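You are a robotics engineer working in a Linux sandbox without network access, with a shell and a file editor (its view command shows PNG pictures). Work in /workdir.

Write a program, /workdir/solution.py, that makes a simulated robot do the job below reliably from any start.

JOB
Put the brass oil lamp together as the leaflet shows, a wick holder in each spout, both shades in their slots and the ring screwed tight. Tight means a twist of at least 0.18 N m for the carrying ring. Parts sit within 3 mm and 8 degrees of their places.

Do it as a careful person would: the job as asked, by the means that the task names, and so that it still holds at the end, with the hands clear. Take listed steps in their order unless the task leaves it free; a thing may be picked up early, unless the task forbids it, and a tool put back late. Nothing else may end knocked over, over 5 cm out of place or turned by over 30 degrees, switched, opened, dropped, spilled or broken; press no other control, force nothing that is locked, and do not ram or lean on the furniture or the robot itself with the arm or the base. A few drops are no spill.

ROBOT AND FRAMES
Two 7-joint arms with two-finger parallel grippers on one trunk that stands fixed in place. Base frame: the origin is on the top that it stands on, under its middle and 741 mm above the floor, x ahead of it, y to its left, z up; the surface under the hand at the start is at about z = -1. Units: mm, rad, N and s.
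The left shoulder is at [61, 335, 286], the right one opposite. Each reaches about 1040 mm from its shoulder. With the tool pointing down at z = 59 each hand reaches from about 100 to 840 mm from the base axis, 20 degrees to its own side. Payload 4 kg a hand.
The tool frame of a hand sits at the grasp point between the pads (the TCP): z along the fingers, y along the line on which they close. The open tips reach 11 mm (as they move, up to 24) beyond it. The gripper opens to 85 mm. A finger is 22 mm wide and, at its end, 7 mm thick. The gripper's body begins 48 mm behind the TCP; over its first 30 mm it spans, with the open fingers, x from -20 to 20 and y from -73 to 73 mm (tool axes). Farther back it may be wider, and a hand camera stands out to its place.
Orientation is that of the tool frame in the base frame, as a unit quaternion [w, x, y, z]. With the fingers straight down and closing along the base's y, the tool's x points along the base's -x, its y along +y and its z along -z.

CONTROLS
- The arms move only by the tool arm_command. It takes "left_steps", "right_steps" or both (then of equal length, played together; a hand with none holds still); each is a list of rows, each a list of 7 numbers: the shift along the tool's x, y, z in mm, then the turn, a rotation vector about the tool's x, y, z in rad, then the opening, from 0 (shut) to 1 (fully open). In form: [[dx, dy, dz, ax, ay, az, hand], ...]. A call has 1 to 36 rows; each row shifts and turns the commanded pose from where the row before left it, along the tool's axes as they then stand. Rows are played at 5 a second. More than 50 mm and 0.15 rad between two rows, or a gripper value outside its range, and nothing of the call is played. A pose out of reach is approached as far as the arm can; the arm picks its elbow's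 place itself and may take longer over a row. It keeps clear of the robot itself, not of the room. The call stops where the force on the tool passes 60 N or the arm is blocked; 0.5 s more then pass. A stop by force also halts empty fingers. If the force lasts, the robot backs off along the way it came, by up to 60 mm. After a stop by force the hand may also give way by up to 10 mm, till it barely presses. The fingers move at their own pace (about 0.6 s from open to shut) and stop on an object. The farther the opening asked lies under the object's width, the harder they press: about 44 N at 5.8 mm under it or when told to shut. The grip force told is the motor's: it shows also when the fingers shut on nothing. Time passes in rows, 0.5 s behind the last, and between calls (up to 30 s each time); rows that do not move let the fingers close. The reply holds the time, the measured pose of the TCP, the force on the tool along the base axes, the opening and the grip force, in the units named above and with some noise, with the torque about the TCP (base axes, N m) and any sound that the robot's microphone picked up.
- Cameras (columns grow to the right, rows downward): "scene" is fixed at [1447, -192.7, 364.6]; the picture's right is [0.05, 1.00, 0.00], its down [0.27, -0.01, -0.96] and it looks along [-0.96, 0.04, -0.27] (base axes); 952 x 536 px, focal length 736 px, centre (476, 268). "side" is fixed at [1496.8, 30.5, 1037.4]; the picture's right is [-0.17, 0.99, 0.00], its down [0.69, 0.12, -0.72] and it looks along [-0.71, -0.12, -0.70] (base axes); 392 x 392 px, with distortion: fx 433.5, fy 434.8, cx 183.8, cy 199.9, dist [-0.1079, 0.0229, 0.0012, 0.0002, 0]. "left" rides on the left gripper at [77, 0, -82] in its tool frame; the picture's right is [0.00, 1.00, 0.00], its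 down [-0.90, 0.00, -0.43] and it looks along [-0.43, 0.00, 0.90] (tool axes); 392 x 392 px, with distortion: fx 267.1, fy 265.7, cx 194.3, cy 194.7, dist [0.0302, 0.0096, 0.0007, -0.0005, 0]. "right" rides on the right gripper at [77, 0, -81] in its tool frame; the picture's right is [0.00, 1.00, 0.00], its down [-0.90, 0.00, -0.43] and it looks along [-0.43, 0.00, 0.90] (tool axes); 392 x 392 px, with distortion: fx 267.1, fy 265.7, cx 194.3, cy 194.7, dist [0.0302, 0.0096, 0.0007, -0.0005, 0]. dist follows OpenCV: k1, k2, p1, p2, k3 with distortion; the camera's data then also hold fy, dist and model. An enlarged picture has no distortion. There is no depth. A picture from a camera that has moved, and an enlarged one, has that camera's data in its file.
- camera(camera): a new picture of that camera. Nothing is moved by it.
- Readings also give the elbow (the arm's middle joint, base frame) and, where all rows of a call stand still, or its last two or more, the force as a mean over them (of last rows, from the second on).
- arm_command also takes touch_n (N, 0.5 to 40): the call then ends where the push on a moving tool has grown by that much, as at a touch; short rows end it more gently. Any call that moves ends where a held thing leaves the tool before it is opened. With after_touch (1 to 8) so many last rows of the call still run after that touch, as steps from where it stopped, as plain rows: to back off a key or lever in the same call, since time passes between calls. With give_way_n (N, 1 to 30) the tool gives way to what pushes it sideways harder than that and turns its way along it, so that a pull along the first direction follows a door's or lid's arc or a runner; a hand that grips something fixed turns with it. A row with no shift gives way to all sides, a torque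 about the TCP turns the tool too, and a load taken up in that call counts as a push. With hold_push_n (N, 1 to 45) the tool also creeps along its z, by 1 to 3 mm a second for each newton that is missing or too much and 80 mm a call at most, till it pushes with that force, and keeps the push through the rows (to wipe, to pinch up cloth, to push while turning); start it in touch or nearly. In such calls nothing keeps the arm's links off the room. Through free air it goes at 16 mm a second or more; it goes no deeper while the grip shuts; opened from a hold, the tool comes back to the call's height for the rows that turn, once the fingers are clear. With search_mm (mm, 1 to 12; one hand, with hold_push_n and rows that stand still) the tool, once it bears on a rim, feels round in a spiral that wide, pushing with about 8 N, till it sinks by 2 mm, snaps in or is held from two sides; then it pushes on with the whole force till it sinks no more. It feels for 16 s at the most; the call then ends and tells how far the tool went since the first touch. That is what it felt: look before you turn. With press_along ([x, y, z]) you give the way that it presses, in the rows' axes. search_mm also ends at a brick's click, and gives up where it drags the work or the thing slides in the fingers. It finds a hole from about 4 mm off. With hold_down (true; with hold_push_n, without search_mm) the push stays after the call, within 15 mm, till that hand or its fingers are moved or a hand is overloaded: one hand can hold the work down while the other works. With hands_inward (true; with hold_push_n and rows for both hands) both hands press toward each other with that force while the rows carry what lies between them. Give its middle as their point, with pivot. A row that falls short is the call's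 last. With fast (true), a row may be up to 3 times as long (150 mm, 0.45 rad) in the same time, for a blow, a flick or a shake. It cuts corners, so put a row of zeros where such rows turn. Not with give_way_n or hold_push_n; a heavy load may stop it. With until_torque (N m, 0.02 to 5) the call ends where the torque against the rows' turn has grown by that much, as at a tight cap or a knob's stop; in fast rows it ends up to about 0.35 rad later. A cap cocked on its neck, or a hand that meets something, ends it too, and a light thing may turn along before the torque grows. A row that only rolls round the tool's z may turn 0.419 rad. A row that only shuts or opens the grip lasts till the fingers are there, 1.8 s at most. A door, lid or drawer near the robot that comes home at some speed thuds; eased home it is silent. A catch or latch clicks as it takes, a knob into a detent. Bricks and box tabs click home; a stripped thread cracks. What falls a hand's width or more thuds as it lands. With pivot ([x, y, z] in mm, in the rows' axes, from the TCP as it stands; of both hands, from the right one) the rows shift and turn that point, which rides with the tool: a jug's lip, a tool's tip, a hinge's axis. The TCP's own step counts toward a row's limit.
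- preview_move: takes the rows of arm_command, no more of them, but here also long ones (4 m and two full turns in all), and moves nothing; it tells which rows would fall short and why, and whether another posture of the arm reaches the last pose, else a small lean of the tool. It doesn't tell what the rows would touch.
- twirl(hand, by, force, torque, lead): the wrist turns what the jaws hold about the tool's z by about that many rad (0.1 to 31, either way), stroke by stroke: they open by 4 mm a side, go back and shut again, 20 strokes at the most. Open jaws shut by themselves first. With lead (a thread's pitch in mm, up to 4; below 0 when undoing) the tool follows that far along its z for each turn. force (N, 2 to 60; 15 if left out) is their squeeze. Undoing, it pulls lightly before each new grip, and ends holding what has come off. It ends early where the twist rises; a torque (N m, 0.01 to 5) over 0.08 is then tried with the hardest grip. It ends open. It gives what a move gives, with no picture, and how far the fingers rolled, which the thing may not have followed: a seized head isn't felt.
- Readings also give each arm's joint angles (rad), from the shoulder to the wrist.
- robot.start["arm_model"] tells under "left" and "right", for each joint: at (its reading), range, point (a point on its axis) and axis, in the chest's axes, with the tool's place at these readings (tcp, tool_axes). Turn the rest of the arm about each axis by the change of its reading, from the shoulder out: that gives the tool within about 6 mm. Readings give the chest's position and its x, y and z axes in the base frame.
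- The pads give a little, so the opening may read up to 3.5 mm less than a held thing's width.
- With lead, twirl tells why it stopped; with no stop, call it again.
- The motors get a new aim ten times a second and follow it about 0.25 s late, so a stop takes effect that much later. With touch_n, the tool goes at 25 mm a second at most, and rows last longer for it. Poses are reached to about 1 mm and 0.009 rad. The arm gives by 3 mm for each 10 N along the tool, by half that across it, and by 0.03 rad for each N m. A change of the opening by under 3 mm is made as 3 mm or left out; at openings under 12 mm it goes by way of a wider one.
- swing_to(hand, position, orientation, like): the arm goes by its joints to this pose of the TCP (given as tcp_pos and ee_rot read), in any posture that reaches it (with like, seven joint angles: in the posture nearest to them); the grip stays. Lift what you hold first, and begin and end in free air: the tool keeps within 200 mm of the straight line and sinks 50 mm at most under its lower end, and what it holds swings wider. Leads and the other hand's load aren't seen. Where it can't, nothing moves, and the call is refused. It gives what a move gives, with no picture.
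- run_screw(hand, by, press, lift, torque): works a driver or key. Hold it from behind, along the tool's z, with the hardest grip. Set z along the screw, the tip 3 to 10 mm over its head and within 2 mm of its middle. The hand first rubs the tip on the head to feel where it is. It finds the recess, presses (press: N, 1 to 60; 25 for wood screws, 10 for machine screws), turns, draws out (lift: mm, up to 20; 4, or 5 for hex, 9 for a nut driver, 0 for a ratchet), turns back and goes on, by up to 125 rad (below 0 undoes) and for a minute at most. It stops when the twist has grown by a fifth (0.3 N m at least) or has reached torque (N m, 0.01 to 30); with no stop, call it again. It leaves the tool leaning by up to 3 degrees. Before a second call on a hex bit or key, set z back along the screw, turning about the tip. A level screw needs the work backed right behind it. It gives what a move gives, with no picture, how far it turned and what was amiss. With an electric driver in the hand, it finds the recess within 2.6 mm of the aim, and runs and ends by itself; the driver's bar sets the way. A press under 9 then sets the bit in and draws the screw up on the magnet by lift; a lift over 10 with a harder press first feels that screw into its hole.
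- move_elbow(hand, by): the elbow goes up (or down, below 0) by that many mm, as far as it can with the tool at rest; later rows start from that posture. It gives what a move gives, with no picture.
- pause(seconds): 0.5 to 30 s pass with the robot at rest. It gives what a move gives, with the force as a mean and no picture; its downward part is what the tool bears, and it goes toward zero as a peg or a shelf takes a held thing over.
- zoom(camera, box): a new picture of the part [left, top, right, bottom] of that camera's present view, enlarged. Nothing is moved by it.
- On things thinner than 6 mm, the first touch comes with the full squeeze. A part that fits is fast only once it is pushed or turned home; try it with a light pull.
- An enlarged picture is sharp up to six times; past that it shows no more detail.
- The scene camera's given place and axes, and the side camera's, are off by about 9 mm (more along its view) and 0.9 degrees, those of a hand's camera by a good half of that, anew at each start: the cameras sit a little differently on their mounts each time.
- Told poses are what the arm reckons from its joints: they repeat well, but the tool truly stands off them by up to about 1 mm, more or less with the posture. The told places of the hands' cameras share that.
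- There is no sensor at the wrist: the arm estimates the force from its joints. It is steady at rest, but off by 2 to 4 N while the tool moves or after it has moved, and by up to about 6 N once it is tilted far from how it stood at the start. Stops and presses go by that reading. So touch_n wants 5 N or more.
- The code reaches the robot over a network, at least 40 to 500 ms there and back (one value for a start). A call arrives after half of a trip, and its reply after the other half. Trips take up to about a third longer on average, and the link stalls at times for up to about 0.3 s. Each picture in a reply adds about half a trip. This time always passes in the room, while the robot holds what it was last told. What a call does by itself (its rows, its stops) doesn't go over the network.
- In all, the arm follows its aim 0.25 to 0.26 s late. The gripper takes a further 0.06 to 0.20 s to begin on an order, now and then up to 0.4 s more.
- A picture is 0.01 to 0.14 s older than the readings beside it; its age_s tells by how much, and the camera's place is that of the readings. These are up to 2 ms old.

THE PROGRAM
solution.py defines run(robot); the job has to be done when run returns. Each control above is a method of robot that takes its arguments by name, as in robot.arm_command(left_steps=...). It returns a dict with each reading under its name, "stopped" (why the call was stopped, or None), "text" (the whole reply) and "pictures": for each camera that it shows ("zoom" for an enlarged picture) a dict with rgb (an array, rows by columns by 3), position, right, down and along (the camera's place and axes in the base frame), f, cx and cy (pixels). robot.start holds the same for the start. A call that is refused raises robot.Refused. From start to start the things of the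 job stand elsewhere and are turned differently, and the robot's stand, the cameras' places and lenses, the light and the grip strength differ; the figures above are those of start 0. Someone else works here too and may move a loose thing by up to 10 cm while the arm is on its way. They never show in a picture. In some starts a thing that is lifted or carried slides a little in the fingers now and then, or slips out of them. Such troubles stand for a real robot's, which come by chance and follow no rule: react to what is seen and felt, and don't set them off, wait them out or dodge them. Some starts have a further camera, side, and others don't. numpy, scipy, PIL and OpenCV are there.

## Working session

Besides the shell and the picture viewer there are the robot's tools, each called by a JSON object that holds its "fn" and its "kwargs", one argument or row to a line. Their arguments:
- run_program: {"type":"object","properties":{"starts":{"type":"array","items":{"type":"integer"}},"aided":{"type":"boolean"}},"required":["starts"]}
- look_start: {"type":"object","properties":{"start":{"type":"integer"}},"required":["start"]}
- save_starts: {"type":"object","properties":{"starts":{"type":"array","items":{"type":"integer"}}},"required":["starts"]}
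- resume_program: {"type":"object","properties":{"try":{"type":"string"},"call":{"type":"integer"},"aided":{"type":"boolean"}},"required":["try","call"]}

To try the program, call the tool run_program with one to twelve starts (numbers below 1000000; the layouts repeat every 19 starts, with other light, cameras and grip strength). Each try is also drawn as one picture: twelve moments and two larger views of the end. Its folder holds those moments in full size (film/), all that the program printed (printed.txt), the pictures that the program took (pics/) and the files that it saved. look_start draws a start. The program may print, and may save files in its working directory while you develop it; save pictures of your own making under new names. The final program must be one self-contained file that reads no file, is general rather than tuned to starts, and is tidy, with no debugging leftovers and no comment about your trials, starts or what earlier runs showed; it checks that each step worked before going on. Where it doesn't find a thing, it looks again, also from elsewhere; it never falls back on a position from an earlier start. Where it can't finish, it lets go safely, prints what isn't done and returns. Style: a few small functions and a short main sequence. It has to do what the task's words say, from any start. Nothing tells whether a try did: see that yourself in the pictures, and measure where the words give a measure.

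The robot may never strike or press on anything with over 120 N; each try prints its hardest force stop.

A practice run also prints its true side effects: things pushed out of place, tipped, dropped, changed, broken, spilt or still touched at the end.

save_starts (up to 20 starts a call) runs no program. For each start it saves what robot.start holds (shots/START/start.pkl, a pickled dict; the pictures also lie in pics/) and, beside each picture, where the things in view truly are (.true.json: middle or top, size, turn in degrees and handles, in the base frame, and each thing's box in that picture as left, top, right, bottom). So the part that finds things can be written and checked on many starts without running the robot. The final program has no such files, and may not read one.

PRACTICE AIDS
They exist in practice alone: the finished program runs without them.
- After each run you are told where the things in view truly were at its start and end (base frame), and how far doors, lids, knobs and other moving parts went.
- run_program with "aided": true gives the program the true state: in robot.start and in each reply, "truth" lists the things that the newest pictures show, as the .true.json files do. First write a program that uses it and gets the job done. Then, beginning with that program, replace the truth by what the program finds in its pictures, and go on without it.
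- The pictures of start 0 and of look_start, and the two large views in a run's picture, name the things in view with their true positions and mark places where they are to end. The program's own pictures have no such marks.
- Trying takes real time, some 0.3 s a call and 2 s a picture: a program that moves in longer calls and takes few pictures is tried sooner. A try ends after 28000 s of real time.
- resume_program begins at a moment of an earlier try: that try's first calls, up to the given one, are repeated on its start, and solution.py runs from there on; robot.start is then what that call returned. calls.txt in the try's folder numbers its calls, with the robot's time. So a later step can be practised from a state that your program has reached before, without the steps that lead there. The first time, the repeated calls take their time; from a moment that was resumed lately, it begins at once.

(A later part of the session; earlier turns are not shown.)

```bash
cd /workdir && cat src/5_job.py dev.py off.py ed.py mk.sh
```

```text
# ---------------------------------------------------------------- moving about

def travel(bench, hand, end):
    for way in Room(bench).routes(hand, hand.at, end, hand.opening, hand.load):
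        if hand.can_go(*way):
            if hand.go(*way, stride=35 if hand.load else 45):
                return
            break
    raise Setback(f"the {hand.side} hand did not get through")


def rise(bench, hand, height):
    """Takes the hand up, and in toward its shoulder as far as the arm needs."""
    inward = (hand.rest - hand.at)[:3, 3] * [1, 1, 0]
    for share in (0, 0.15, 0.3, 0.6, 1):
        end = shifted(hand.at, share * inward + (height - hand.at[2, 3]) * UP)
        if hand.at[2, 3] < height - 10 and hand.strain(end) < np.inf:
            with contextlib.suppress(Setback):
                travel(bench, hand, end)


def park(bench, hand):
    if norm((hand.at - hand.rest)[:3, 3]) > 10:
        rise(bench, hand, SAFE_HEIGHT - 20)
        if hand.at[2, 3] < SAFE_HEIGHT - 40:
            raise Setback(f"the {hand.side} hand is boxed in")
        hand.swing(hand.rest)


def wake(hand):
    """Brings a hand to its resting place and calibrates its camera."""
    for inward in (0, 40, 80):
        top = shifted(hand.at, (-inward, 0, SAFE_HEIGHT - hand.at[2, 3]))
        if hand.can_go(top) and hand.go(top):
            break
    hand.swing(hand.rest)
    for spin in (25, -50, 25):
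        if hand.calibrate():
            break
        hand.move(hand.at @ turned("z", spin))


def survey(bench, hands, scatter=0):
    """Looks over the whole table; with scatter, from other places than the last time."""
    for hand, other in (hands, hands[::-1]):
        park(bench, other)
        park(bench, hand)
        hand.opening = FULL_OPENING
        for lookout in LOOKOUTS[hand.side]:
            x, y, heading, tilt = lookout + scatter * RANDOM.uniform(-1, 1, 4) * [50, 100, 30, 5]
            with contextlib.suppress(Setback):
                hand.move(shifted(attitude(heading, tilt), (x, y, SAFE_HEIGHT)))
                bench.look_around(hand)


# ---------------------------------------------------------------- taking and placing

def way_in(bench, part, plan, depth):
    """The way to the part, if the arm can play that and all the rest of the plan."""
    hand, hold, opening = plan.hand, plan.hold, plan.hold.width + JAW_PLAY
    taking, leaving = approach(plan.start @ hold.tool), approach(plan.goal @ hold.tool)
    above = shifted(leaving[2], (depth + 15) * UP)
    ways = itertools.islice(Room(bench).routes(hand, hand.at, taking[0], opening), 3)
    way = next((way for way in ways if hand.can_go(*way, *taking[1:])), None)
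    carries = itertools.islice(Room(bench, part).routes(hand, taking[0], above, hold.width, hold), 3)
    if way and any(hand.can_go(*way, taking[2], *carry, *leaving[::-1]) for carry in carries):
        return way
    return None


def set_out(bench, hands, part, goals, depth):
    """Brings a hand before the part by the easiest plan that works, and gives that plan, if any."""
    options = plans(bench, hands, part, goals, depth)
    for _ in range(20):
        if not options:
            break
        plan = options.pop(0)
        hand = plan.hand
        park(bench, hands[hand is hands[0]])
        way = way_in(bench, part, plan, depth)
        if not way and norm((hand.at - hand.rest)[:3, 3]) > 10:
            park(bench, hand)
            way = way_in(bench, part, plan, depth)
        if way:
            hand.opening = plan.hold.width + JAW_PLAY
            hand.move(*way, stride=45)
            return plan
        options.sort(key=lambda other: other.hand is hand and angle_between(other.start, plan.start) < 20
                     and abs(angles_of(other.hold.tool)[1] - angles_of(plan.hold.tool)[1]) < 15)
    return None


def is_holding(hand):
    return hand.load is not None and abs(hand.reading("grip_width") - hand.load.width) < min(4, hand.load.width / 2)


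def take(bench, part, plan):
    """Looks at the part once more, grips it and lifts it."""
    hand, hold = plan.hand, plan.hold
    picture = hand.picture(part.middle, part.kind.shape.radius + 45)
    bench.study(picture)
    seen = [other for other in bench.spare(part.kind) if norm(other.middle - part.middle) < 15]
    if not seen:
        raise Setback(f"the {part.kind.name} is no longer there")
    part = seen[0].set_on(bench.table)
    match = Scene(picture, bench.table).judge(part)
    bench.loose.remove(seen[0])
    if match < 0.6 or angle_between(nearest_twin(part, plan.start), plan.start) > 15:
        raise Setback(f"the {part.kind.name} is not as it was")
    plan.start = nearest_twin(part, plan.start)
    hover, lifted, grasp = approach(plan.start @ hold.tool)
    hand.move(hover, (hover + lifted) / 2, stride=20)
    if not (hand.can_go(grasp) and hand.go(lifted, grasp, stride=5, touch_n=8)):
        if norm((hand.at - grasp)[:3, 3]) > 3:
            hand.move(hover, stride=15)
            raise Setback(f"the hand did not get to the {part.kind.name}")
        hand.go(shifted(hand.at, 1.5 * UP))
    hand.set_opening(0)
    hand.load, hold.tool = hold, inv(plan.start) @ hand.at
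    if is_holding(hand):
        hand.go(shifted(hand.at, 15 * UP), hover, stride=12)
    if not is_holding(hand):
        raise Setback(f"the {part.kind.name} is not in the hand")


def let_go(hand):
    """Opens the hand and draws it back."""
    hand.set_opening(hand.load.width + JAW_PLAY)
    hand.load = None
    hover, lifted, _ = approach(hand.at)
    hand.move(lifted, hover, stride=15)


def held_part(hand):
    return Part(hand.load.kind, hand.at @ inv(hand.load.tool))


def look_in_hand(hand):
    """Measures how the part sits in the fingers."""
    if not is_holding(hand):
        raise Setback(f"the {hand.load.kind.name} has slipped out")
    part, axes = held_part(hand), hand.at[:3, :3]
    picture = hand.picture(part.middle, min(part.kind.shape.radius, 55) + 10)
    steady = best_of(Fit(*part.solid, [picture], (1.5, 1, 0.7, 0.5, 0.5, 0.5), axes) for _ in range(2))
    slid = best_of(Fit(*part.solid, [picture], (4, 1, 4, 2, 6, 2), axes) for _ in range(5))
    fit = slid if slid.quality > steady.quality + 0.06 else steady
    hand.load.tool = inv(nearest_twin(Part(part.kind, fit.pose), part.pose)) @ hand.at


def peeking_pose(bench, hand, seat, goal):
    """A tool pose near the seat from which the camera sees past the held part to where it has to go in."""
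    room, hold, grip = Room(bench), hand.load, fingers(hand.load.width)
    above = shifted(goal, (seat.depth + 15) * UP) @ hold.tool
    heights = (0, ROD_SHOULDER - ROD_TOP) if seat.carrier is FOOT else (0,)
    mouth = goal[:3, 3] + np.vstack([circle(10, seat.depth + height, 12) for height in heights])
    rated = []
    for back, side, up in itertools.product(range(0, 70, 12), (0, -15, 15, -30, 30), (0, 20, 40)):
        T = shifted(above, apply(turned("z", angles_of(above)[0]), (-back, side, up)))
        screens = [(hold.kind.shape, T @ inv(hold.tool)), (grip, T)]
        hidden = np.any([shape.hides(at, mouth, (T @ hand.mount)[:3, 3]) for shape, at in screens], axis=0)
        rated.append((300 * hidden.mean() + norm([back, side, up]) + hand.strain(T), T))
    clear = (T for _, T in sorted(rated, key=first) if room.clearance(hand, T, hold.width, hold) > 5)
    return next(clear, above)


def look_at_seat(bench, hand, seat):
    """Measures where the part that carries the seat stands now."""
    carrier = bench.carrier(seat)
    picture = hand.picture(apply(bench.goal(seat), (seat.depth - 8) * UP), 25 if seat.carrier is FOOT else 45)
    picture.screens += [part.solid for part in [held_part(hand)] + bench.lamp if part is not carrier]
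    if seat.carrier is FOOT:
        fit = best_of(Fit(ROD_END, carrier.pose @ turned("z", yaw), [picture], (2, 2, 0.3, 0.2, 0.2, 6))
                      for yaw in (0, 0, *range(0, 180, 15)))
    else:
        fit = best_of(Fit(*carrier.solid, [picture], (2, 2, 0.3, 0.3, 0.3, 4)) for _ in range(5))
    if fit.quality < 0.5:
        raise Setback("the lamp is not where it was")
    found = nearest_twin(Part(carrier.kind, fit.pose), carrier.pose)
    mouth = apply(found, seat.place + seat.depth * UP)
    found = turned("z", np.degrees(np.arctan2(found[1, 0], found[0, 0])))
    found[:3, 3] = [*(mouth - apply(found, seat.place))[:2], carrier.pose[2, 3]]
    bench.move_lamp(pose((found - carrier.pose)[:3, 3]))
    carrier.pose = found


def line_up(bench, hand, seat, like):
    """Brings the held part just above its seat, and gives the pose that it is to end in."""
    goal = nearest_twin(Part(seat.kind, bench.goal(seat)), like)
    travel(bench, hand, peeking_pose(bench, hand, seat, goal))
    look_in_hand(hand)
    look_at_seat(bench, hand, seat)
    goal = nearest_twin(Part(seat.kind, bench.goal(seat)), held_part(hand).pose)
    hand.settle(shifted(goal, (seat.depth + 6) * UP) @ hand.load.tool)
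    return goal


def lower(hand, height, stride):
    """Lowers the held part straight to a height; tells whether it got there without a touch."""
    drop = held_part(hand).pose[2, 3] - height
    return drop < 0.5 or hand.go(shifted(hand.at, -drop * UP), stride=stride, touch_n=7)


def slide_home(hand, seat, goal):
    """Lowers the part onto its seat, feeling for the way where it catches; tells whether it sits."""
    bottom = goal[2, 3]
    stages = [(bottom + max(seat.depth - 22, 0), 2), (bottom + 5, 5), (bottom - 4, 1.5)]
    for _ in range(4):
        all(lower(hand, height, stride) for height, stride in stages)
        if not is_holding(hand):
            raise Setback(f"the {seat.kind.name} has slipped out")
        caught_at = held_part(hand).pose[2, 3]
        if caught_at < bottom + 2.5:
            return True
        hand.stay(2, search_mm=2, hold_push_n=10, press_along=(-hand.at[2, :3]).tolist())
        if held_part(hand).pose[2, 3] > caught_at - 1.5:
            break
    return False


def put_down(bench, hand, goal):
    """Stands the held part on the table."""
    travel(bench, hand, shifted(goal, 20 * UP) @ hand.load.tool)
    look_in_hand(hand)
    hand.move(shifted(goal, 8 * UP) @ hand.load.tool, stride=10)
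    lower(hand, goal[2, 3] - 4, 1.5)
    bench.loose.append(Part(hand.load.kind, goal))
    let_go(hand)


def move_aside(bench, hands, part):
    """Stands a part up, or failing that lays it down, where it is easier to take."""
    for lean, spot in itertools.product(part.kind.leans[:2], free_spots(bench, hands, part)):
        resting = part.kind.resting(lean, bench.table)[0]
        goals = [pose(spot) @ turned("z", yaw) @ resting for yaw in range(0, 360, 15)]
        plan = None if part.kind is SHADE and lean == 0 else set_out(bench, hands, part, goals, 5)
        if plan:
            take(bench, part, plan)
            return put_down(bench, plan.hand, plan.goal)
    raise Setback(f"the {part.kind.name} cannot be taken where it is")


# ---------------------------------------------------------------- the ring

def screw_on(bench, hand, seat, goal):
    lower(hand, goal[2, 3], 1.5)
    twist = wrapped(angles_of(hand.at)[0] - hand.bearing_at(hand.at))
    stroke = twist + 140
    for _ in range(40):
        count = int(stroke / 22) + 1
        rows = [[0, 0, 0, 0, 0, float(np.radians(stroke / count)), 0]] * count
        if not hand.play(rows, hold_push_n=6, until_torque=0.35):
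            return True
        hand.set_opening(55)
        hand.play([[0, 0, 0, 0, 0, -np.pi / 8, 55 / FULL_OPENING]] * 8)
        hand.set_opening(0)
        stroke = 180
    return False


# ---------------------------------------------------------------- the job

def fit_part(bench, hands, seat, part):
    """Brings a loose part to its seat, or first to a place from where that can be done."""
    plan = set_out(bench, hands, part, seat.kind.twins(bench.goal(seat)), seat.depth)
    if not plan:
        return move_aside(bench, hands, part)
    hand = plan.hand
    take(bench, part, plan)
    for _ in range(3):
        goal = line_up(bench, hand, seat, plan.goal)
        if screw_on(bench, hand, seat, goal) if seat.kind is RING else slide_home(hand, seat, goal):
            bench.fitted[seat] = Part(seat.kind, goal)
            let_go(hand)
            hand.picture(goal[:3, 3], 70)
            return hand.raise_elbow()
        hand.move(shifted(hand.at, (goal[2, 3] + seat.depth + 15 - held_part(hand).pose[2, 3]) * UP), stride=10)
    raise Setback(f"the {seat.kind.name} did not go home")


def run(robot):
    hands, bench = [Hand(robot, "left"), Hand(robot, "right")], Bench()
    for hand in hands:
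        wake(hand)
    survey(bench, hands)
    for seat in STEPS:
        for attempt in range(3):
            if seat not in bench.fitted:
                fit_part(bench, hands, seat, bench.spare(seat.kind)[0])
    for hand in hands:
        park(bench, hand)


import pickle, time, builtins, traceback
np.set_printoptions(precision=2, suppress=True, linewidth=200)
LOG, T0 = [], time.time()
def print(*a):
    with open('out.txt', 'a') as f: builtins.print(*a, file=f)
def show(T): return f"{T[:3,3]} {Rotation.from_matrix(T[:3,:3]).as_euler('ZYX',degrees=True)}"
_picture = Hand.picture
def picture(self, *a, **k):
    p = _picture(self, *a, **k); p.n = len(LOG)
    LOG.append(dict(png=cv2.imencode('.png', p.rgb.astype(np.uint8))[1], f=p.f, cx=p.centre[0]+.5, cy=p.centre[1]+.5, eye=p.eye, at=self.at, side=self.side,
                    w=float(self.reading('grip_width')), q=self.reading('joint angles'), tag=traceback.extract_stack()[-2].name, t=self.reply['t'], fits=[], truth=self.robot.truth))
    return p
Hand.picture = picture
class Spy:
    def __init__(s, robot): s.robot, s.start, s.Refused, s.n, s.truth = robot, robot.start, robot.Refused, 0, None
    def __getattr__(s, name):
        def call(**k):
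            s.n += 1
            try: r = getattr(s.robot, name)(**k)
            except s.Refused as e: print(f'#{s.n}', name, 'REFUSED', str(e)[:200]); raise
            if name == 'zoom': s.truth = r.get('truth')
            elif name == 'preview_move':
                if 'every row is in reach' not in r['text']: print(f'#{s.n} preview', len(list(k.values())[0]), r['text'][:230].replace('\n', ' '))
            else:
                h = k.get('hand') or ('left' if 'left_steps' in k else 'right')
                ex = [l[:260] for l in r['text'].split('\n') if not l.startswith(('t:', 'left_', 'right_', 'chest')) and 'joints allow' not in l]
                T = pose(r[h+'_tcp_pos'], Rotation.from_quat(np.roll(r[h+'_ee_rot'], -1)).as_matrix())
                who = [f.name for f in traceback.extract_stack()[:-1] if f.name not in ('play', 'go', 'move')][-1]
                print(f'#{s.n} t{r["t"]}', who, h[0], show(T), 'w', r[h+'_grip_width'], 'F', r[h+'_ft_force'], 'Mz', r[h+'_moment'][2], 'q', np.round(r[h+'_joint angles'], 1), *ex)
            return r
        return call
_run = run
def run(robot):
    try: _run(Spy(robot))
    except Exception: print(traceback.format_exc()); builtins.print(traceback.format_exc()[-400:])
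    finally:
        pickle.dump(LOG, open('log.pkl', 'wb')); print('real', round(time.time()-T0), 'cpu', round(time.process_time()))
_Fit = Fit.__init__
def _fit(self, shape, guess, pictures, *a, **k):
    _Fit(self, shape, guess, pictures, *a, **k)
    name = next((n for n, v in globals().items() if v is shape or isinstance(v, Kind) and v.shape is shape), None)
    if hasattr(pictures[0], 'n'): LOG[pictures[0].n]['fits'].append((name, self.pose, self.quality, guess))
Fit.__init__ = _fit
def hook(name, before=None, after=None):
    f = globals()[name]
    def g(*a, **k):
        s = before(*a, **k) if before else None
        try: r = f(*a, **k)
        except Setback as e: print('   !!', name, e); raise
        if after: after(r, s, *a, **k)
        return r
    globals()[name] = g
def nearest_truth(hand, part):
    mid = apply(part.pose, part.kind.shape.bounds[0, 4:6].mean() * UP)
    ts = [t for t in hand.robot.truth or [] if part.kind.name in t['name']]
    if not ts: return ''
    t = min(ts, key=lambda t: norm(mid - t['centre']))
    return f"err {mid - t['centre']} true yaw {t['yaw']} tilt {t['tilt']}"
def quals(): return f"pic {len(LOG)-1} q {np.array([f[2] for f in LOG[-1]['fits']][-14:])}"
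hook('survey', after=lambda r, s, b, h, **k: print('   table', round(b.table, 1), 'foot', b.foot and show(b.foot.pose), 'missing', [k.name for k in KINDS if b.missing(k)], [(p.kind.name[:5], *p.middle[:2].round().astype(int).tolist(), round(lean_of(p.pose))) for p in b.loose]))
hook('fit_part', before=lambda b, h, seat, part: print('==', seat.kind.name, show(part.pose), 'cpu', round(time.process_time())))
hook('plans', after=lambda r, s, *a: print('   plans', len(r)))
hook('set_out', after=lambda r, s, *a: r and print('   plan', r.hand.side, 'take', angles_of(r.start @ r.hold.tool), 'leave', angles_of(r.goal @ r.hold.tool), 'w', r.hold.width, inv(r.hold.tool)[:3, 3]))
hook('take', after=lambda r, s, b, part, plan: print('   took', show(plan.start), nearest_truth(plan.hand, Part(part.kind, plan.start)), quals()))
def _inhand(r, s, hand):
    m = hand.load.kind.shape.middle; A, B = inv(s), inv(hand.load.tool)
    print('   in hand moved', apply(B, m) - apply(A, m), Rotation.from_matrix(B[:3, :3] @ A[:3, :3].T).as_rotvec(degrees=True), nearest_truth(hand, held_part(hand)), quals())
hook('look_in_hand', before=lambda hand: hand.load.tool, after=_inhand)
hook('look_at_seat', before=lambda b, h, seat: b.goal(seat), after=lambda r, s, b, h, seat: print('   seat', show(b.goal(seat)), 'moved', (b.goal(seat) - s)[:2, 3], round(angle_between(s, b.goal(seat)), 1), nearest_truth(h, b.carrier(seat)), quals()))
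hook('slide_home', after=lambda r, s, hand, seat, goal: print('   home', r, (held_part(hand).pose - goal)[:3, 3]))
import os; os.environ['OPENBLAS_NUM_THREADS']='1'
import glob,json,pickle,time
for f in sorted(glob.glob('/workdir/src/*.py')): exec(compile(open(f).read(),f,'exec'))
from mont import mont
from PIL import Image
np.set_printoptions(precision=2,suppress=True,linewidth=200)
def eye(c): return pose(c['position'],Rotation.from_matrix(np.array([c[k] for k in('right','down','along')]).T).as_matrix())
def load(f):
    c=json.load(open(f.replace('.png','.json'))); c['rgb']=np.array(Image.open(f).convert('RGB')); return c
def draw(p,solids,s=1,crop=None):
    im=cv2.resize(p.rgb.astype(np.uint8),None,fx=s,fy=s,interpolation=cv2.INTER_CUBIC)
    for sh,T in solids:
        for u in p.project(outline(p,sh,T)[0]): cv2.circle(im,tuple(np.round(((u+.5)*s-.5)*16).astype(int).tolist()),12,(255,0,0),-1,cv2.LINE_AA,4)
    if im.shape[1]>im.shape[0]:
        o=(im.shape[1]-im.shape[0])//2; im=im[:,o:o+im.shape[0]]
    return im
def show(T): return f"{T[:3,3]} {Rotation.from_matrix(T[:3,:3]).as_euler('ZYX',degrees=True)}"
def pics(run,*tags):
    out=[]
    for i,c in enumerate(pickle.load(open(glob.glob(f'/workdir/runs/{run}/log.pkl')[0],'rb'))):
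        if tags and c['tag'] not in tags: continue
        c['rgb']=cv2.imdecode(c['png'],1); p=Picture(c,c['eye'],[(fingers(c['w']),c['at'])]); p.c=c; p.n=i; out.append(p)
    return out
def calibrated(run):
    P=pics(run); fn=f'/tmp/cal_{run}.pkl'
    try: C=pickle.load(open(fn,'rb'))
    except Exception:
        C={}
        for side in('left','right'):
            ps=[Picture(p.c,inv(p.c['at'])@p.eye) for p in P if p.c['tag']=='padopen' and p.c['side']==side]
            f=Fit(PAD_STRIPES,np.eye(4),ps,(4,4,4,.3,.3,.3))
            for i in range(30):
                g=Fit(PAD_STRIPES,pose(f.pose[:3,3]+RANDOM.normal(size=3)*(4 if i%2 else 1)),ps,(2,2,2,.3,.3,.3))
                if g.quality>f.quality: f=g
            C[side]=f.pose; print(run,side,show(f.pose),f.quality)
        pickle.dump(C,open(fn,'wb'))
    for p in P: p.eye=p.c['at']@inv(C[p.c['side']])@inv(p.c['at'])@p.eye
    return P
def crop(p,solids,m,rad,n=400,sp=7):
    u=p.project(m); r=rad*p.scale_at(m); s=n/(2*r); o=u-r
    im=cv2.warpAffine(p.rgb.astype(np.uint8),np.array([[s,0,-o[0]*s],[0,s,-o[1]*s]]),(n,n),flags=cv2.INTER_CUBIC)
    for sh,T in solids:
        for q in p.project(outline(p,sh,T,spacing=sp/s)[0]): cv2.circle(im,tuple(np.round((q-o)*s*16).astype(int).tolist()),13,(255,0,0),-1,cv2.LINE_AA,4)
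    cv2.putText(im,'%.1f'%(s*p.scale_at(m)),(2,14),0,.5,(255,255,255))
    return im
import glob
def sub(old,new,count=1):
    hits=[f for f in glob.glob('/workdir/src/*.py') if old in open(f).read()]
    assert len(hits)==1,(len(hits),old[:80])
    s=open(hits[0]).read(); assert count==0 or s.count(old)==count,(s.count(old),old[:80])
    open(hits[0],'w').write(s.replace(old,new))
def between(a,b,new):
    hits=[f for f in glob.glob('/workdir/src/*.py') if a in open(f).read()]
    assert len(hits)==1,(len(hits),a)
    s=open(hits[0]).read(); assert s.count(a)==1,a; i=s.index(a); j=s.index(b,i+1) if b else len(s)
    open(hits[0],'w').write(s[:i]+new+s[j:])
cat src/*.py dev.py "$@" > solution.py && python -c "import solution"
```

```bash
cd /workdir; ls runs/009_start4 runs/009_start11; grep -v '^#' runs/009_start4/out.txt | cut -c1-260 | tail -75
```

```text
runs/009_start11:
calls.txt
film
film.png
log.pkl
out.txt
pics
printed.txt
solution.py

runs/009_start4:
calls.txt
film
film.png
log.pkl
out.txt
pics
printed.txt
solution.py
   plan right take [ 0. 10.] leave [ 7.64 10.  ] w 14.8 [-5.14 -0.   38.3 ]
   took [378.38 154.97  -3.56] [ 0. -0. -0.] err [0.38 0.97 0.94] true yaw -70.0 tilt 0 pic 55 q [0.27 0.35 0.93]
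   in hand moved [ 0.46 -1.03  0.05] [-0.35 -0.05 -0.06] err [1.02 0.19 0.78] true yaw -62.0 tilt 1 pic 56 q [0.81 0.8  0.81 0.8  0.81 0.81 0.81]
   seat [ 499.66 -257.06   98.44] [-157.31    0.      0.  ] moved [-0.93 -0.34] 0.1 err [-0.03  0.42  0.44] true yaw 23.0 tilt 0 pic 57 q [0.8  0.82 0.81 0.82 0.81]
   home True [ 0.24  0.17 -1.56]
== wick holder [ 293.   -166.93   -3.56] [ 0. -0.  0.] cpu 33
   plans 259
   plan right take [-75.  10.] leave [-82.31  10.  ] w 14.8 [-5.14 -0.   38.3 ]
   took [ 290.69 -168.66   -3.55] [-75.  -0.   0.] err [ 0.69 -0.66  0.95] true yaw -8.0 tilt 0 pic 59 q [0.94]
   in hand moved [0.03 0.47 0.03] [0.05 0.05 0.01] err [ 1.04 -0.99  1.62] true yaw -15.0 tilt 0 pic 60 q [0.85 0.85 0.85 0.85 0.86 0.85 0.86]
   seat [ 535.72 -338.92   98.44] [-157.03    0.      0.  ] moved [ 2.26 -1.04] 0.3 err [ 0.95 -0.5   0.44] true yaw 23.0 tilt 0 pic 61 q [0.89 0.89 0.89 0.89 0.9 ]
   home True [ 0.01 -0.24 -1.71]
== font cover [ 367.77 -240.91   -3.53] [-0.  0.  0.] cpu 35
   plans 209
   plan left take [-45.  30.] leave [-52.23  30.  ] w 48.8 [-10.5   -0.    23.35]
   took [ 366.2  -244.65   -3.28] [-45.   0.  -0.] err [ 1.2  -1.65  0.72] true yaw -177.0 tilt 0 pic 63 q [0.99]
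   in hand moved [-0.53 -0.22  0.38] [-0.02 -0.46 -0.01] err [-0.22 -0.91  0.02] true yaw 177.0 tilt 0 pic 64 q [0.89 0.89 0.88 0.88 0.89 0.88 0.89]
   seat [ 557.48 -281.04  116.44] [22.49  0.    0.  ] moved [-1.47  0.46] 0.3 err [ 0.48 -0.04  0.44] true yaw -157.0 tilt 0 pic 65 q [0.84 0.83 0.85 0.79 0.72 0.61 0.7  0.71 0.74 0.58 0.72 0.66 0.65 0.84]
   home True [-0.   -0.24 -0.8 ]
== shade arm [ 849.05 -280.05   -3.54] [153.27  -0.    -0.  ] cpu 38
   plans 11
   plan right take [-26.73  25.  ] leave [22.49 25.  ] w 16 [-7.17 -0.   28.17]
   took [ 848.6  -279.38   -3.51] [-26.46   0.     0.  ] err [ 0.6  -0.38  0.49] true yaw 154.0 tilt 0 pic 67 q [1.]
   in hand moved [-0.58 -0.02  1.16] [-0.06 -0.03  0.16] err [0.31 0.54 0.06] true yaw -157.0 tilt 0 pic 68 q [0.98 0.98 0.98 0.98 0.96 0.97 0.96]
   seat [ 557.51 -280.55  130.44] [17.27  0.    0.  ] moved [0.03 0.49] 5.2 err [0.51 0.45 0.44] true yaw -157.0 tilt 0 pic 69 q [0.82 0.79 0.8  0.83 0.76 0.72 0.69 0.66 0.64 0.63 0.61 0.66 0.79 0.88]
   home True [ 0.2   0.35 -1.13]
== spool [451.28 -70.63  -4.  ] [ 0. -0. -0.] cpu 40
   plans 369
   plan right take [15. 20.] leave [17.27 20.  ] w 28 [-13.    -0.    44.66]
   took [449.74 -69.26  -3.72] [15.  0. -0.] err [ 0.74 -0.26  0.28] true yaw -60.0 tilt 0 pic 71 q [0.96]
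   in hand moved [-0.63  0.44  0.68] [0.66 0.27 0.25] err [ 0.44  0.08 -0.57] true yaw -58.0 tilt 1 pic 72 q [0.88 0.87 0.88 0.88 0.87 0.88 0.87]
   seat [ 557.61 -280.5   142.44] [21.77  0.    0.  ] moved [0.1  0.05] 4.5 err [0.61 0.5  0.44] true yaw -157.0 tilt 0 pic 73 q [0.86 0.91 0.86 0.89 0.83 0.57 0.62 0.65 0.51 0.62 0.62 0.57 0.59 0.83]
   home True [-0.16 -0.26 -1.33]
== collar [258.38 193.43  -4.01] [-0.  0. -0.] cpu 42
   plans 393
   plan right take [30. 15.] leave [21.77 15.  ] w 31.5 [-5.33 -0.   27.34]
   took [256.67 195.94  -3.68] [30.  0. -0.] err [-0.33 -0.06  0.32] true yaw -56.0 tilt 0 pic 75 q [0.98]
   in hand moved [-0.31 -0.02 -0.87] [ 0.01 -0.48  0.01] err [ 1.39 -0.04  2.07] true yaw -64.0 tilt 0 pic 76 q [0.84 0.77 0.84 0.81 0.83 0.82 0.82]
   seat [ 558.21 -280.4   182.44] [27.46  0.    0.  ] moved [0.61 0.09] 5.7 err [1.21 0.6  0.44] true yaw -157.0 tilt 0 pic 77 q [0.78 0.73 0.73 0.84 0.72 0.69 0.71 0.58 0.64 0.59 0.68 0.65 0.7  0.78]
   home True [0.14 0.58 0.75]
== carrying ring [ 417.83 -129.75    8.74] [-75.25   0.23 100.15] cpu 45
   plans 0
   plans 20
   plan left take [14.75 50.15] leave [ 60. -50.] w 39 [18.28 -0.   40.02]
   took [ 416.24 -129.86    9.27] [-75.75  -0.03 100.16] err [ 1.1  -1.24  0.62] true yaw -76.0 tilt 101 pic 79 q [0.74]
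   in hand moved [ 0.12  0.34 -0.02] [ 0.14  0.1  -0.19] err [-0.07  0.13 -2.35] true yaw -29.0 tilt 1 pic 80 q [0.88 0.87 0.84 0.88 0.86 0.85 0.87]
== carrying ring [380.    10.    -3.56] [-30.   0.   0.] cpu 47
   plans 8
   plan right take [-30.   0.] leave [27.46  0.  ] w 6.6 [ 0.   -0.   53.62]
   took [380.9   10.15  -3.6 ] [-29.29   0.     0.  ] err [ 0.9   0.15 -0.25] true yaw -29.0 tilt 0 pic 81 q [0.9]
   in hand moved [-0.19  0.13 -0.08] [-0.14  0.13 -0.  ] err [0.71 0.54 0.02] true yaw 28.0 tilt 0 pic 82 q [0.89 0.85 0.86 0.86 0.84 0.86 0.84]
   seat [ 558.18 -280.26  194.44] [-2.66  0.    0.  ] moved [-0.03  0.15] 30.1 err [1.18 0.74 0.44] true yaw -157.0 tilt 0 pic 83 q [0.91 0.92 0.93 0.97 0.89 0.91 0.91 0.96 0.94 0.95 0.93 0.89 0.98 0.94]
== shade [212.89  74.68   0.99] [130.73  -0.67  -0.09] cpu 49
   plans 56
   plan right take [-49.27  -0.67] leave [17.27  0.  ] w 3 [ 0.   -0.   56.54]
   took [212.29  75.23   1.52] [-49.52   0.75   0.18] err [ 1.5  -1.18  0.77] true yaw 130.0 tilt 0 pic 85 q [0.92]
   in hand moved [-5.82  0.56  0.42] [-0.59 -1.09  0.19] err [-4.25 -1.1   0.38] true yaw -162.0 tilt 0 pic 86 q [0.62 0.7  0.71 0.79 0.69 0.76 0.65]
   seat [ 490.06 -301.87  131.44] [17.46  0.    0.  ] moved [ 0.63 -0.24] 0.2 err [ 0.75 -0.27  1.44] true yaw -163.0 tilt 0 pic 87 q [0.96 0.96 0.97 0.96 0.96]
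   home False [2.35 0.93 9.71]
   in hand moved [-0.18 -0.03  0.06] [ 0.1  -0.01  0.05] err [-4.25 -0.82 -0.51] true yaw -162.0 tilt 1 pic 88 q [0.66 0.76 0.77 0.77 0.73 0.8  0.72]
   seat [ 490.27 -301.5   131.44] [17.73  0.    0.  ] moved [0.2  0.38] 0.3 err [0.85 0.43 1.44] true yaw -163.0 tilt 0 pic 89 q [0.96 0.96 0.96 0.96 0.96]
   home False [1.43 0.67 9.74]
   in hand moved [ 2.51 -0.03  0.69] [ 0.25 -0.04 -0.19] err [-1.9  -0.4  -1.39] true yaw -161.0 tilt 2 pic 90 q [0.8  0.82 0.81 0.81 0.78 0.63 0.83]
   seat [ 489.77 -301.79  131.44] [17.48  0.    0.  ] moved [-0.5 -0.3] 0.3 err [ 0.44 -0.17  1.44] true yaw -163.0 tilt 0 pic 91 q [0.96 0.96 0.96 0.96 0.96]
   home True [-2.59 -1.55 -1.83]
Traceback (most recent call last):
  File "solution.py", line 1308, in run
    try: _run(Spy(robot))
         ~~~~^^^^^^^^^^^^
  File "solution.py", line 1270, in run
    fit_part(bench, hands, seat, bench.spare(seat.kind)[0])
                                 ~~~~~~~~~~~~~~~~~~~~~~^^^
IndexError: list index out of range

real 976 cpu 53
```

```bash
cd /workdir && awk '/== ball/{f=1} f' runs/009_start11/out.txt | cut -c1-330 | head -50
```

```text
== ball [308.61 126.68  -2.9 ] [ 0. -0. -0.] cpu 23
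   plans 110
#79 t118.6 set_out l [348.  167.3  74.9] [-134.49  -50.28  179.95] w 45.2 F [2.3, -0.4, 0.8] Mz -0.13 q [ 0.1  0.9  0.1  1.8 -0.7  1.3  2.9]
   plan left take [-135.   50.] leave [-101.59   50.  ] w 32 [-12.66  -0.    24.03]
#82 t120.5 take l [329.3 149.   56.1] [-135.6   -49.67 -179.69] w 45.2 F [2.4, 0.2, 1.4] Mz -0.18 q [ 0.   0.9 -0.   1.9 -0.6  1.1  2.9]
#84 t123.4 take l [312.6 133.2  22.8] [-134.84  -50.31  179.83] w 45.2 F [2.8, 0.2, 2.6] Mz 0.03 q [-0.   1.  -0.2  1.9 -0.6  1.   2.8]
#85 t125.2 stay l [312.5 133.3  23.1] [-134.84  -50.31  179.83] w 32.0 F [2.8, 0.4, 2.8] Mz 0.03 q [-0.   1.  -0.2  1.9 -0.6  1.   2.8]
#86 t127.3 take l [346.3 166.5  77.1] [-134.57  -49.68  179.55] w 32.0 F [1.4, -0.1, 1.1] Mz -0.25 q [-0.1  0.9 -0.1  1.8 -0.5  1.2  2.7]
   took [305.44 125.93  -2.82] [-135.   -0.    0.] err [-1.56 -1.07 -0.82] true yaw -48.0 tilt 0 pic 33 q [0.91]
#88 t131.7 travel l [ 367.5 -129.9  248.9] [-101.6   -50.3   179.89] w 32.0 F [1.3, 0.4, -0.9] Mz -0.15 q [ 0.3  0.5 -0.3  1.8 -1.1  0.7  2. ]
   in hand moved [ 2.31  0.31 -3.8 ] [-0.08  1.03 -0.09] err [-0.36 -0.47  3.19] true yaw -15.0 tilt 0 pic 34 q [0.72 0.72 0.9  0.89 0.89 0.89 0.89]
   seat [ 358.19 -186.99   61.11] [137.69   0.     0.  ] moved [-0.14 -0.39] 0.7 err [-1.81 -1.99 -0.89] true yaw -44.0 tilt 0 pic 35 q [0.89 0.87 0.89 0.87 0.45 0.73 0.74 0.75 0.74 0.71 0.68 0.51 0.79 0.86]
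#92 t135.2 settle l [ 360.7 -178.3  234.5] [-101.88  -49.33 -179.82] w 32.0 F [2.2, 0.5, -1.1] Mz -0.06 q [ 0.4  0.6 -0.3  1.8 -1.   0.7  1.9]
#93 t136.1 settle l [ 360.3 -178.   235.2] [-101.94  -49.39 -179.69] w 32.0 F [2.8, 0.2, -1.1] Mz -0.16 q [ 0.4  0.6 -0.3  1.8 -1.   0.7  1.9]
#94 t137.0 settle l [ 359.5 -179.1  235. ] [-101.83  -49.41 -179.92] w 32.0 F [1.5, 1.3, -1.6] Mz -0.09 q [ 0.4  0.6 -0.3  1.8 -1.1  0.7  1.9]
#95 t140.7 lower l [ 359.8 -177.3  207.1] [-101.75  -49.3  -179.87] w 32.0 F [2.0, 1.7, 1.4] Mz -0.09 q [ 0.4  0.6 -0.4  1.8 -1.1  0.6  2. ]
#96 t146.2 lower l [ 359.8 -177.7   88. ] [-101.79  -49.51 -179.84] w 31.5 F [2.8, 0.8, 0.4] Mz 0.1 q [ 0.3  0.9 -0.5  1.9 -1.4  0.4  2.5]
#97 t147.8 lower l [ 359.8 -177.6   87.5] [-101.88  -49.33 -179.82] w 31.5 F [2.0, 0.6, 0.8] Mz 0.1 q [ 0.3  0.9 -0.5  1.9 -1.4  0.4  2.5] stopped in row 5 (left hand): the force on the tool changed by as much as was asked; the commanded pose now lies on the row's line, as far along as the tool got
#98 t165.1 stay l [ 360.3 -177.7   86.8] [-102.49  -49.98 -179.73] w 31.5 F [-0.8, -1.9, 7.4] Mz -0.11 q [ 0.3  0.9 -0.6  1.9 -1.3  0.3  2.5] the left tool went since the first touch: [0.2, 0.1, -0.4]
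   home False [0.23 0.68 3.93]
#100 t169.2 fit_part l [ 362.  -177.1  238.2] [-102.22  -49.45 -179.46] w 31.5 F [2.4, 0.2, -2.9] Mz -0.34 q [ 0.4  0.6 -0.4  1.8 -1.   0.6  1.9]
#102 t172.7 travel l [ 369.  -131.7  244. ] [-101.35  -49.55  179.6 ] w 31.5 F [1.3, -0.9, 0.5] Mz -0.18 q [ 0.3  0.5 -0.4  1.8 -1.   0.7  1.9]
   in hand moved [ 0.09 -0.03 -0.42] [-0.13  0.23 -0.15] err [-0.78  0.14  2.52] true yaw -16.0 tilt 1 pic 36 q [0.91 0.92 0.91 0.94 0.94 0.94 0.92]
   seat [ 358.89 -186.58   61.11] [138.3   0.    0. ] moved [0.71 0.42] 0.6 err [-1.11 -1.58 -0.89] true yaw -44.0 tilt 0 pic 37 q [0.91 0.91 0.91 0.9  0.76 0.72 0.73 0.73 0.75 0.58 0.64 0.5  0.77 0.87]
#106 t176.3 settle l [ 360.2 -178.8  233.4] [-101.54  -49.03 -179.73] w 31.5 F [1.3, 0.2, -1.1] Mz 0.22 q [ 0.4  0.6 -0.4  1.8 -1.   0.6  1.9]
#107 t179.8 lower l [ 360.5 -177.8  207.8] [-101.47  -48.92 -179.69] w 31.5 F [2.3, 2.7, 0.7] Mz -0.2 q [ 0.4  0.6 -0.4  1.8 -1.1  0.6  1.9]
#108 t185.5 lower l [ 360.8 -178.7   86.9] [-101.52  -48.99 -179.56] w 31.5 F [1.4, 4.6, 1.6] Mz -0.01 q [ 0.3  0.9 -0.6  1.9 -1.4  0.3  2.5]
#109 t187.1 lower l [ 360.6 -178.7   86.9] [-101.48  -49.07 -179.66] w 31.5 F [0.9, 1.7, 2.2] Mz 0.03 q [ 0.3  0.9 -0.6  1.9 -1.4  0.3  2.5] stopped in row 5 (left hand): the force on the tool changed by as much as was asked; the commanded pose now lies on the row's line, as far along as the tool got
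#110 t204.5 stay l [ 359.9 -178.7   86.4] [-102.08  -49.3  -179.37] w 31.5 F [1.8, -1.4, 5.8] Mz -0.11 q [ 0.3  1.  -0.7  1.9 -1.3  0.3  2.4] the left tool went since the first touch: [-0.6, 0.1, -0.5]
   home False [-0.59 -0.31  3.78]
#112 t208.6 fit_part l [ 361.2 -176.5  238.2] [-102.18  -48.82 -179.28] w 31.5 F [1.4, 0.9, -1.5] Mz -0.17 q [ 0.4  0.6 -0.4  1.8 -1.   0.6  1.8]
#114 t212.1 travel l [ 370.7 -131.2  243.2] [-101.27  -49.1   179.89] w 31.5 F [0.8, -0.8, -0.6] Mz -0.16 q [ 0.3  0.5 -0.4  1.8 -1.   0.7  1.9]
   in hand moved [ 0.22 -0.02 -0.68] [-0.05  0.58 -0.06] err [0.11 0.06 2.27] true yaw -17.0 tilt 0 pic 38 q [0.92 0.93 0.92 0.93 0.92 0.92 0.93]
   seat [ 358.61 -184.97   61.11] [138.89   0.     0.  ] moved [-0.28  1.61] 0.6 err [-1.39 -0.97 -0.89] true yaw -44.0 tilt 0 pic 39 q [0.88 0.9  0.88 0.74 0.65 0.72 0.73 0.71 0.71 0.57 0.5  0.41 0.74 0.83]
#118 t216.3 settle l [ 361.1 -176.3  235. ] [-101.23  -48.76 -179.99] w 31.5 F [1.5, 1.4, -0.8] Mz -0.17 q [ 0.4  0.6 -0.4  1.8 -1.   0.6  1.8]
#119 t217.2 settle l [ 359.6 -177.5  234.4] [-101.23  -48.76 -179.99] w 31.5 F [0.9, 0.6, -0.8] Mz -0.04 q [ 0.4  0.6 -0.4  1.8 -1.   0.6  1.8]
#120 t220.8 lower l [ 360.1 -177.3  206.2] [-101.18  -48.69  179.89] w 31.5 F [1.5, -0.3, 1.1] Mz 0.04 q [ 0.4  0.6 -0.5  1.8 -1.   0.6  1.9]
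#121 t226.3 lower l [ 360.5 -177.3   87.3] [-101.42  -48.12 -179.7 ] w 31.5 F [2.2, 0.3, 0.5] Mz -0.13 q [ 0.3  0.9 -0.6  1.9 -1.3  0.3  2.4]
#122 t228.1 lower l [ 360.4 -177.6   86.7] [-101.66  -48.72 -179.44] w 31.5 F [1.5, 1.1, 1.0] Mz -0.03 q [ 0.3  1.  -0.7  1.9 -1.3  0.3  2.4] stopped in row 5 (left hand): the force on the tool changed by as much as was asked; the commanded pose now lies on the row's line, as far along as the tool got
#123 t245.4 stay l [ 361.1 -177.1   86.1] [-103.14  -48.9  -179.56] w 31.5 F [-0.3, 1.8, 10.0] Mz -0.22 q [ 0.3  0.9 -0.6  1.8 -1.2  0.3  2.4] the left tool went since the first touch: [0.7, 0.4, -0.5]
   home False [0.76 0.12 4.03]
#125 t249.5 fit_part l [ 362.3 -177.5  237.5] [-101.9   -48.3  -179.64] w 31.5 F [1.4, 1.0, -1.8] Mz -0.31 q [ 0.4  0.6 -0.4  1.8 -0.9  0.6  1.8]
   !! fit_part the ball did not go home
Traceback (most recent call last):
  File "solution.py", line 1308, in run
    try: _run(Spy(robot))
         ~~~~^^^^^^^^^^^^
  File "solution.py", line 1270, in run
    fit_part(bench, hands, seat, bench.spare(seat.kind)[0])
    ~~~~~~~~^^^^^^^^^^^^^^^^^^^^^^^^^^^^^^^^^^^^^^^^^^^^^^^
```

```bash
cd /workdir && awk '/== carrying ring \[380/{f=1} f' runs/009_start4/out.txt | cut -c1-400 | sed -n 12,62p
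```

```text
#375 t553.1 travel r [ 542.8 -273.2  273.6] [ 27.66   0.   180.  ] w 6.7 F [-0.6, 0.3, 1.1] Mz 0.11 q [-0.3  0.6 -0.8  1.4  0.4  1.4  0. ]
   in hand moved [-0.19  0.13 -0.08] [-0.14  0.13 -0.  ] err [0.71 0.54 0.02] true yaw 28.0 tilt 0 pic 82 q [0.89 0.85 0.86 0.86 0.84 0.86 0.84]
   seat [ 558.18 -280.26  194.44] [-2.66  0.    0.  ] moved [-0.03  0.15] 30.1 err [1.18 0.74 0.44] true yaw -157.0 tilt 0 pic 83 q [0.91 0.92 0.93 0.97 0.89 0.91 0.91 0.96 0.94 0.95 0.93 0.89 0.98 0.94]
#379 t557.0 settle r [ 559.8 -280.4  266.5] [ -2.86   0.34 179.88] w 6.7 F [-1.4, 0.7, 0.1] Mz 0.07 q [-0.3  0.6 -0.6  1.3  0.3  1.4 -0.4]
#380 t560.6 lower r [ 559.2 -280.6  252.2] [ -2.75   0.34 179.76] w 6.7 F [-0.7, 0.3, 2.3] Mz 0.11 q [-0.3  0.6 -0.6  1.4  0.3  1.3 -0.4] stopped in row 13 (right hand): the force on the tool changed by as much as was asked; the commanded pose now lies on the row's line, as far along as the tool got
#381 t564.8 screw_on r [ 556.6 -281.6  251.7] [-134.46   -0.23  179.66] w 6.7 F [-6.8, -1.8, 5.5] Mz 0.0 q [ 0.1  0.5 -0.   1.4 -0.   1.3 -2.4]
#382 t566.5 stay r [ 556.4 -281.5  251.5] [-134.61   -0.08  179.59] w 55.7 F [-0.1, 0.2, 1.6] Mz -0.02 q [ 0.1  0.5 -0.   1.4 -0.   1.3 -2.4]
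#383 t569.9 screw_on r [ 560.  -280.9  250.2] [  45.8     0.21 -179.91] w 55.7 F [0.3, 0.6, 1.4] Mz 0.07 q [-0.5  0.9 -1.4  1.3  0.8  1.6  0.1]
#384 t571.4 stay r [ 558.5 -279.4  250.1] [  45.65    0.27 -179.76] w 6.7 F [-2.2, 1.0, 1.4] Mz 0.03 q [-0.5  0.9 -1.4  1.3  0.8  1.6  0.1]
#385 t576.8 screw_on r [ 557.4 -281.4  249.4] [-133.95   -0.44  179.56] w 6.7 F [-7.7, -1.1, 6.9] Mz 0.06 q [-0.2  0.6 -0.5  1.4  0.2  1.3 -2.6]
#386 t579.3 stay r [ 557.  -281.6  249.3] [-133.95   -0.33  179.61] w 55.2 F [0.1, 0.3, 1.3] Mz 0.04 q [-0.2  0.5 -0.5  1.4  0.2  1.3 -2.6]
#387 t582.7 screw_on r [ 559.4 -280.3  246.9] [  46.16    0.11 -179.96] w 55.2 F [-0.6, 0.0, 1.5] Mz 0.08 q [-0.5  1.  -1.5  1.4  1.   1.6 -0. ]
#388 t584.2 stay r [ 558.8 -279.5  246.6] [  46.05    0.21 -179.91] w 6.7 F [-2.6, 1.1, 1.4] Mz 0.07 q [-0.5  1.  -1.5  1.4  1.   1.6 -0. ]
#389 t589.6 screw_on r [ 557.1 -281.3  245.8] [-134.1    -0.23  179.65] w 6.7 F [-6.7, -0.5, 7.5] Mz 0.07 q [-0.3  0.6 -0.6  1.4  0.3  1.3 -2.7]
#390 t591.5 stay r [ 557.4 -280.9  245.7] [-134.1    -0.06  179.85] w 55.2 F [0.6, 0.4, 0.7] Mz 0.0 q [-0.3  0.6 -0.6  1.4  0.3  1.3 -2.7]
#391 t595.2 screw_on r [ 559.4 -280.   243.5] [  46.05    0.17 -179.8 ] w 55.2 F [-0.3, 0.3, 0.6] Mz 0.05 q [-0.5  0.9 -1.4  1.4  0.9  1.6  0. ]
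#392 t596.7 stay r [ 558.8 -279.4  243.2] [  45.8     0.17 -179.81] w 6.7 F [-2.5, 1.3, 0.5] Mz 0.04 q [-0.5  0.9 -1.4  1.4  0.9  1.6  0. ]
#393 t602.0 screw_on r [ 557.  -281.2  242.8] [-134.35   -0.17  179.81] w 6.7 F [-7.1, -0.3, 7.6] Mz 0.03 q [-0.2  0.6 -0.5  1.4  0.3  1.3 -2.7]
#394 t603.8 stay r [ 557.  -281.6  242.6] [-134.35   -0.21  179.91] w 55.7 F [0.9, 0.7, 0.9] Mz -0.03 q [-0.2  0.6 -0.5  1.4  0.3  1.3 -2.7]
#395 t607.3 screw_on r [ 559.3 -280.4  239.8] [  46.05    0.17 -179.8 ] w 55.7 F [0.4, 0.3, 1.4] Mz 0.01 q [-0.5  0.9 -1.4  1.4  0.9  1.6  0. ]
#396 t608.8 stay r [ 558.5 -279.6  239.6] [  45.9     0.27 -179.76] w 6.7 F [-1.8, 0.7, 2.0] Mz 0.01 q [-0.5  0.9 -1.4  1.4  0.9  1.6  0. ]
#397 t614.2 screw_on r [ 557.4 -281.   238.9] [-134.2    -0.27  179.76] w 6.7 F [-6.8, -1.1, 5.5] Mz 0.02 q [-0.2  0.6 -0.5  1.4  0.3  1.3 -2.7]
#398 t616.1 stay r [ 557.4 -281.2  238.9] [-134.2    -0.32  179.87] w 54.7 F [0.7, 0.3, 1.3] Mz 0.01 q [-0.2  0.6 -0.5  1.4  0.3  1.3 -2.7]
#399 t619.5 screw_on r [ 559.5 -280.   236.2] [  45.9     0.38 -179.72] w 54.7 F [-0.1, 0.4, 1.8] Mz 0.05 q [-0.5  1.  -1.4  1.4  0.9  1.6 -0. ]
#400 t620.8 stay r [ 558.9 -279.5  237.6] [  45.8     0.27 -179.76] w 6.7 F [-2.4, 1.4, 3.8] Mz 0.08 q [-0.5  0.9 -1.4  1.4  0.9  1.6 -0. ]
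#401 t626.2 screw_on r [ 557.2 -281.2  237.2] [-134.1    -0.53  179.78] w 6.7 F [-5.6, -1.5, 5.5] Mz 0.06 q [-0.2  0.6 -0.6  1.4  0.3  1.3 -2.7]
#402 t628.1 stay r [ 557.2 -281.3  237.2] [-134.1    -0.47  179.93] w 54.7 F [0.1, 0.3, 1.3] Mz 0.04 q [-0.2  0.6 -0.6  1.4  0.3  1.3 -2.7]
#403 t631.6 screw_on r [ 559.5 -281.   234.7] [  46.01    0.18 -179.55] w 54.7 F [0.0, 1.9, -0.3] Mz 0.0 q [-0.5  0.9 -1.4  1.4  0.9  1.6  0. ]
#404 t632.9 stay r [ 559.1 -279.4  237.5] [  45.9     0.23 -179.65] w 6.7 F [-2.3, 2.5, 4.5] Mz -0.05 q [-0.5  0.9 -1.4  1.4  0.9  1.6  0. ]
#405 t638.3 screw_on r [ 557.5 -281.1  236.8] [-134.1    -0.47  179.93] w 6.7 F [-6.9, -1.2, 6.5] Mz 0.09 q [-0.2  0.6 -0.5  1.4  0.3  1.3 -2.7]
#406 t640.4 stay r [ 557.5 -281.1  236.8] [-134.1    -0.47  179.93] w 54.7 F [0.9, 0.6, 0.9] Mz 0.04 q [-0.2  0.6 -0.5  1.4  0.3  1.3 -2.7]
#407 t643.9 screw_on r [ 559.4 -280.5  234.2] [  45.65    0.21 -179.91] w 54.7 F [0.8, 0.3, 0.3] Mz 0.06 q [-0.5  0.9 -1.4  1.4  0.9  1.5  0. ]
#408 t645.2 stay r [ 558.8 -279.6  236.9] [  45.8     0.11 -179.96] w 6.7 F [-1.1, 1.0, 5.2] Mz 0.0 q [-0.5  0.9 -1.4  1.4  0.9  1.5  0. ]
#409 t650.6 screw_on r [ 557.6 -281.   236.3] [-134.1    -0.47  179.93] w 6.7 F [-5.7, -1.4, 7.4] Mz 0.06 q [-0.2  0.6 -0.5  1.4  0.3  1.3 -2.7]
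#410 t652.5 stay r [ 557.6 -281.   236.2] [-134.1    -0.47  179.93] w 54.7 F [0.7, 1.0, 1.4] Mz 0.04 q [-0.2  0.6 -0.5  1.4  0.3  1.3 -2.7]
#411 t656.0 screw_on r [ 559.6 -280.3  233.6] [  46.01    0.33 -179.61] w 54.7 F [1.1, 0.3, 0.5] Mz 0.02 q [-0.5  1.  -1.4  1.4  0.9  1.6 -0. ]
#412 t657.5 stay r [ 559.  -279.7  236.2] [  45.9     0.17 -179.81] w 6.7 F [-1.1, 0.8, 5.4] Mz 0.03 q [-0.5  1.  -1.4  1.4  0.9  1.6 -0. ]
#413 t661.1 screw_on r [ 558.8 -281.3  235.9] [-53.75   0.2  179.9 ] w 7.2 F [-0.5, 1.3, 0.3] Mz -0.24 q [-0.4  0.7 -1.   1.4  0.6  1.4 -1.5] stopped in row 6 (right hand): the torque grew by the amount asked; the commanded pose is now the measured one
#414 t662.2 stay r [ 558.9 -281.3  235.9] [-53.23   0.2  179.9 ] w 19.2 F [0.1, 0.9, 0.1] Mz -0.04 q [-0.4  0.7 -1.   1.4  0.6  1.4 -1.5]
#416 t664.6 let_go r [ 559.  -281.5  310.9] [-53.23   0.2  179.9 ] w 19.2 F [-0.3, 0.0, 0.8] Mz -0.02 q [-0.4  0.7 -1.   1.2  0.5  1.6 -1.4]
== shade [212.89  74.68   0.99] [130.73  -0.67  -0.09] cpu 49
   plans 56
#421 t671.0 set_out r [213.1  72.9 131.9] [-49.18   0.62 179.97] w 16.3 F [0.6, 0.4, 1.3] Mz 0.11 q [ 0.6  0.7 -0.9  1.8  0.6  0.9 -2.6]
   plan right take [-49.27  -0.67] leave [17.27  0.  ] w 3 [ 0.   -0.   56.54]
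#424 t673.1 take r [212.   74.6 103.8] [ -49.69    0.76 -179.72] w 16.3 F [0.3, 0.1, 1.4] Mz 0.16 q [ 0.7  0.7 -0.8  1.8  0.7  0.9 -2.7]
#426 t676.2 take r [212.5  73.7  57.6] [ -49.18    0.66 -179.67] w 16.3 F [-0.6, 0.7, 1.5] Mz 0.06 q [ 0.7  0.8 -0.7  1.9  0.7  0.8 -2.7]
#427 t677.5 stay r [212.5  73.7  57.9] [ -49.18    0.76 -179.72] w 3.2 F [-0.7, 0.7, 1.6] Mz 0.05 q [ 0.7  0.8 -0.7  1.9  0.7  0.8 -2.7]
#428 t679.8 take r [213.1  74.  133.7] [ -49.69    0.76 -179.72] w 3.2 F [-1.4, 0.5, -1.5] Mz -0.03 q [ 0.6  0.7 -0.9  1.8  0.6  0.9 -2.6]
   took [212.29  75.23   1.52] [-49.52   0.75   0.18] err [ 1.5  -1.18  0.77] true yaw 130.0 tilt 0 pic 85 q [0.92]
#430 t685.4 travel r [ 479.  -305.1  212.9] [ 17.49   0.37 179.83] w 3.2 F [-0.6, 0.7, -0.1] Mz 0.1 q [-0.7  0.8 -1.4  1.7  0.8  1.4 -0.5]
   in hand moved [-5.82  0.56  0.42] [-0.59 -1.09  0.19] err [-4.25 -1.1   0.38] true yaw -162.0 tilt 0 pic 86 q [0.62 0.7  0.71 0.79 0.69 0.76 0.65]
```

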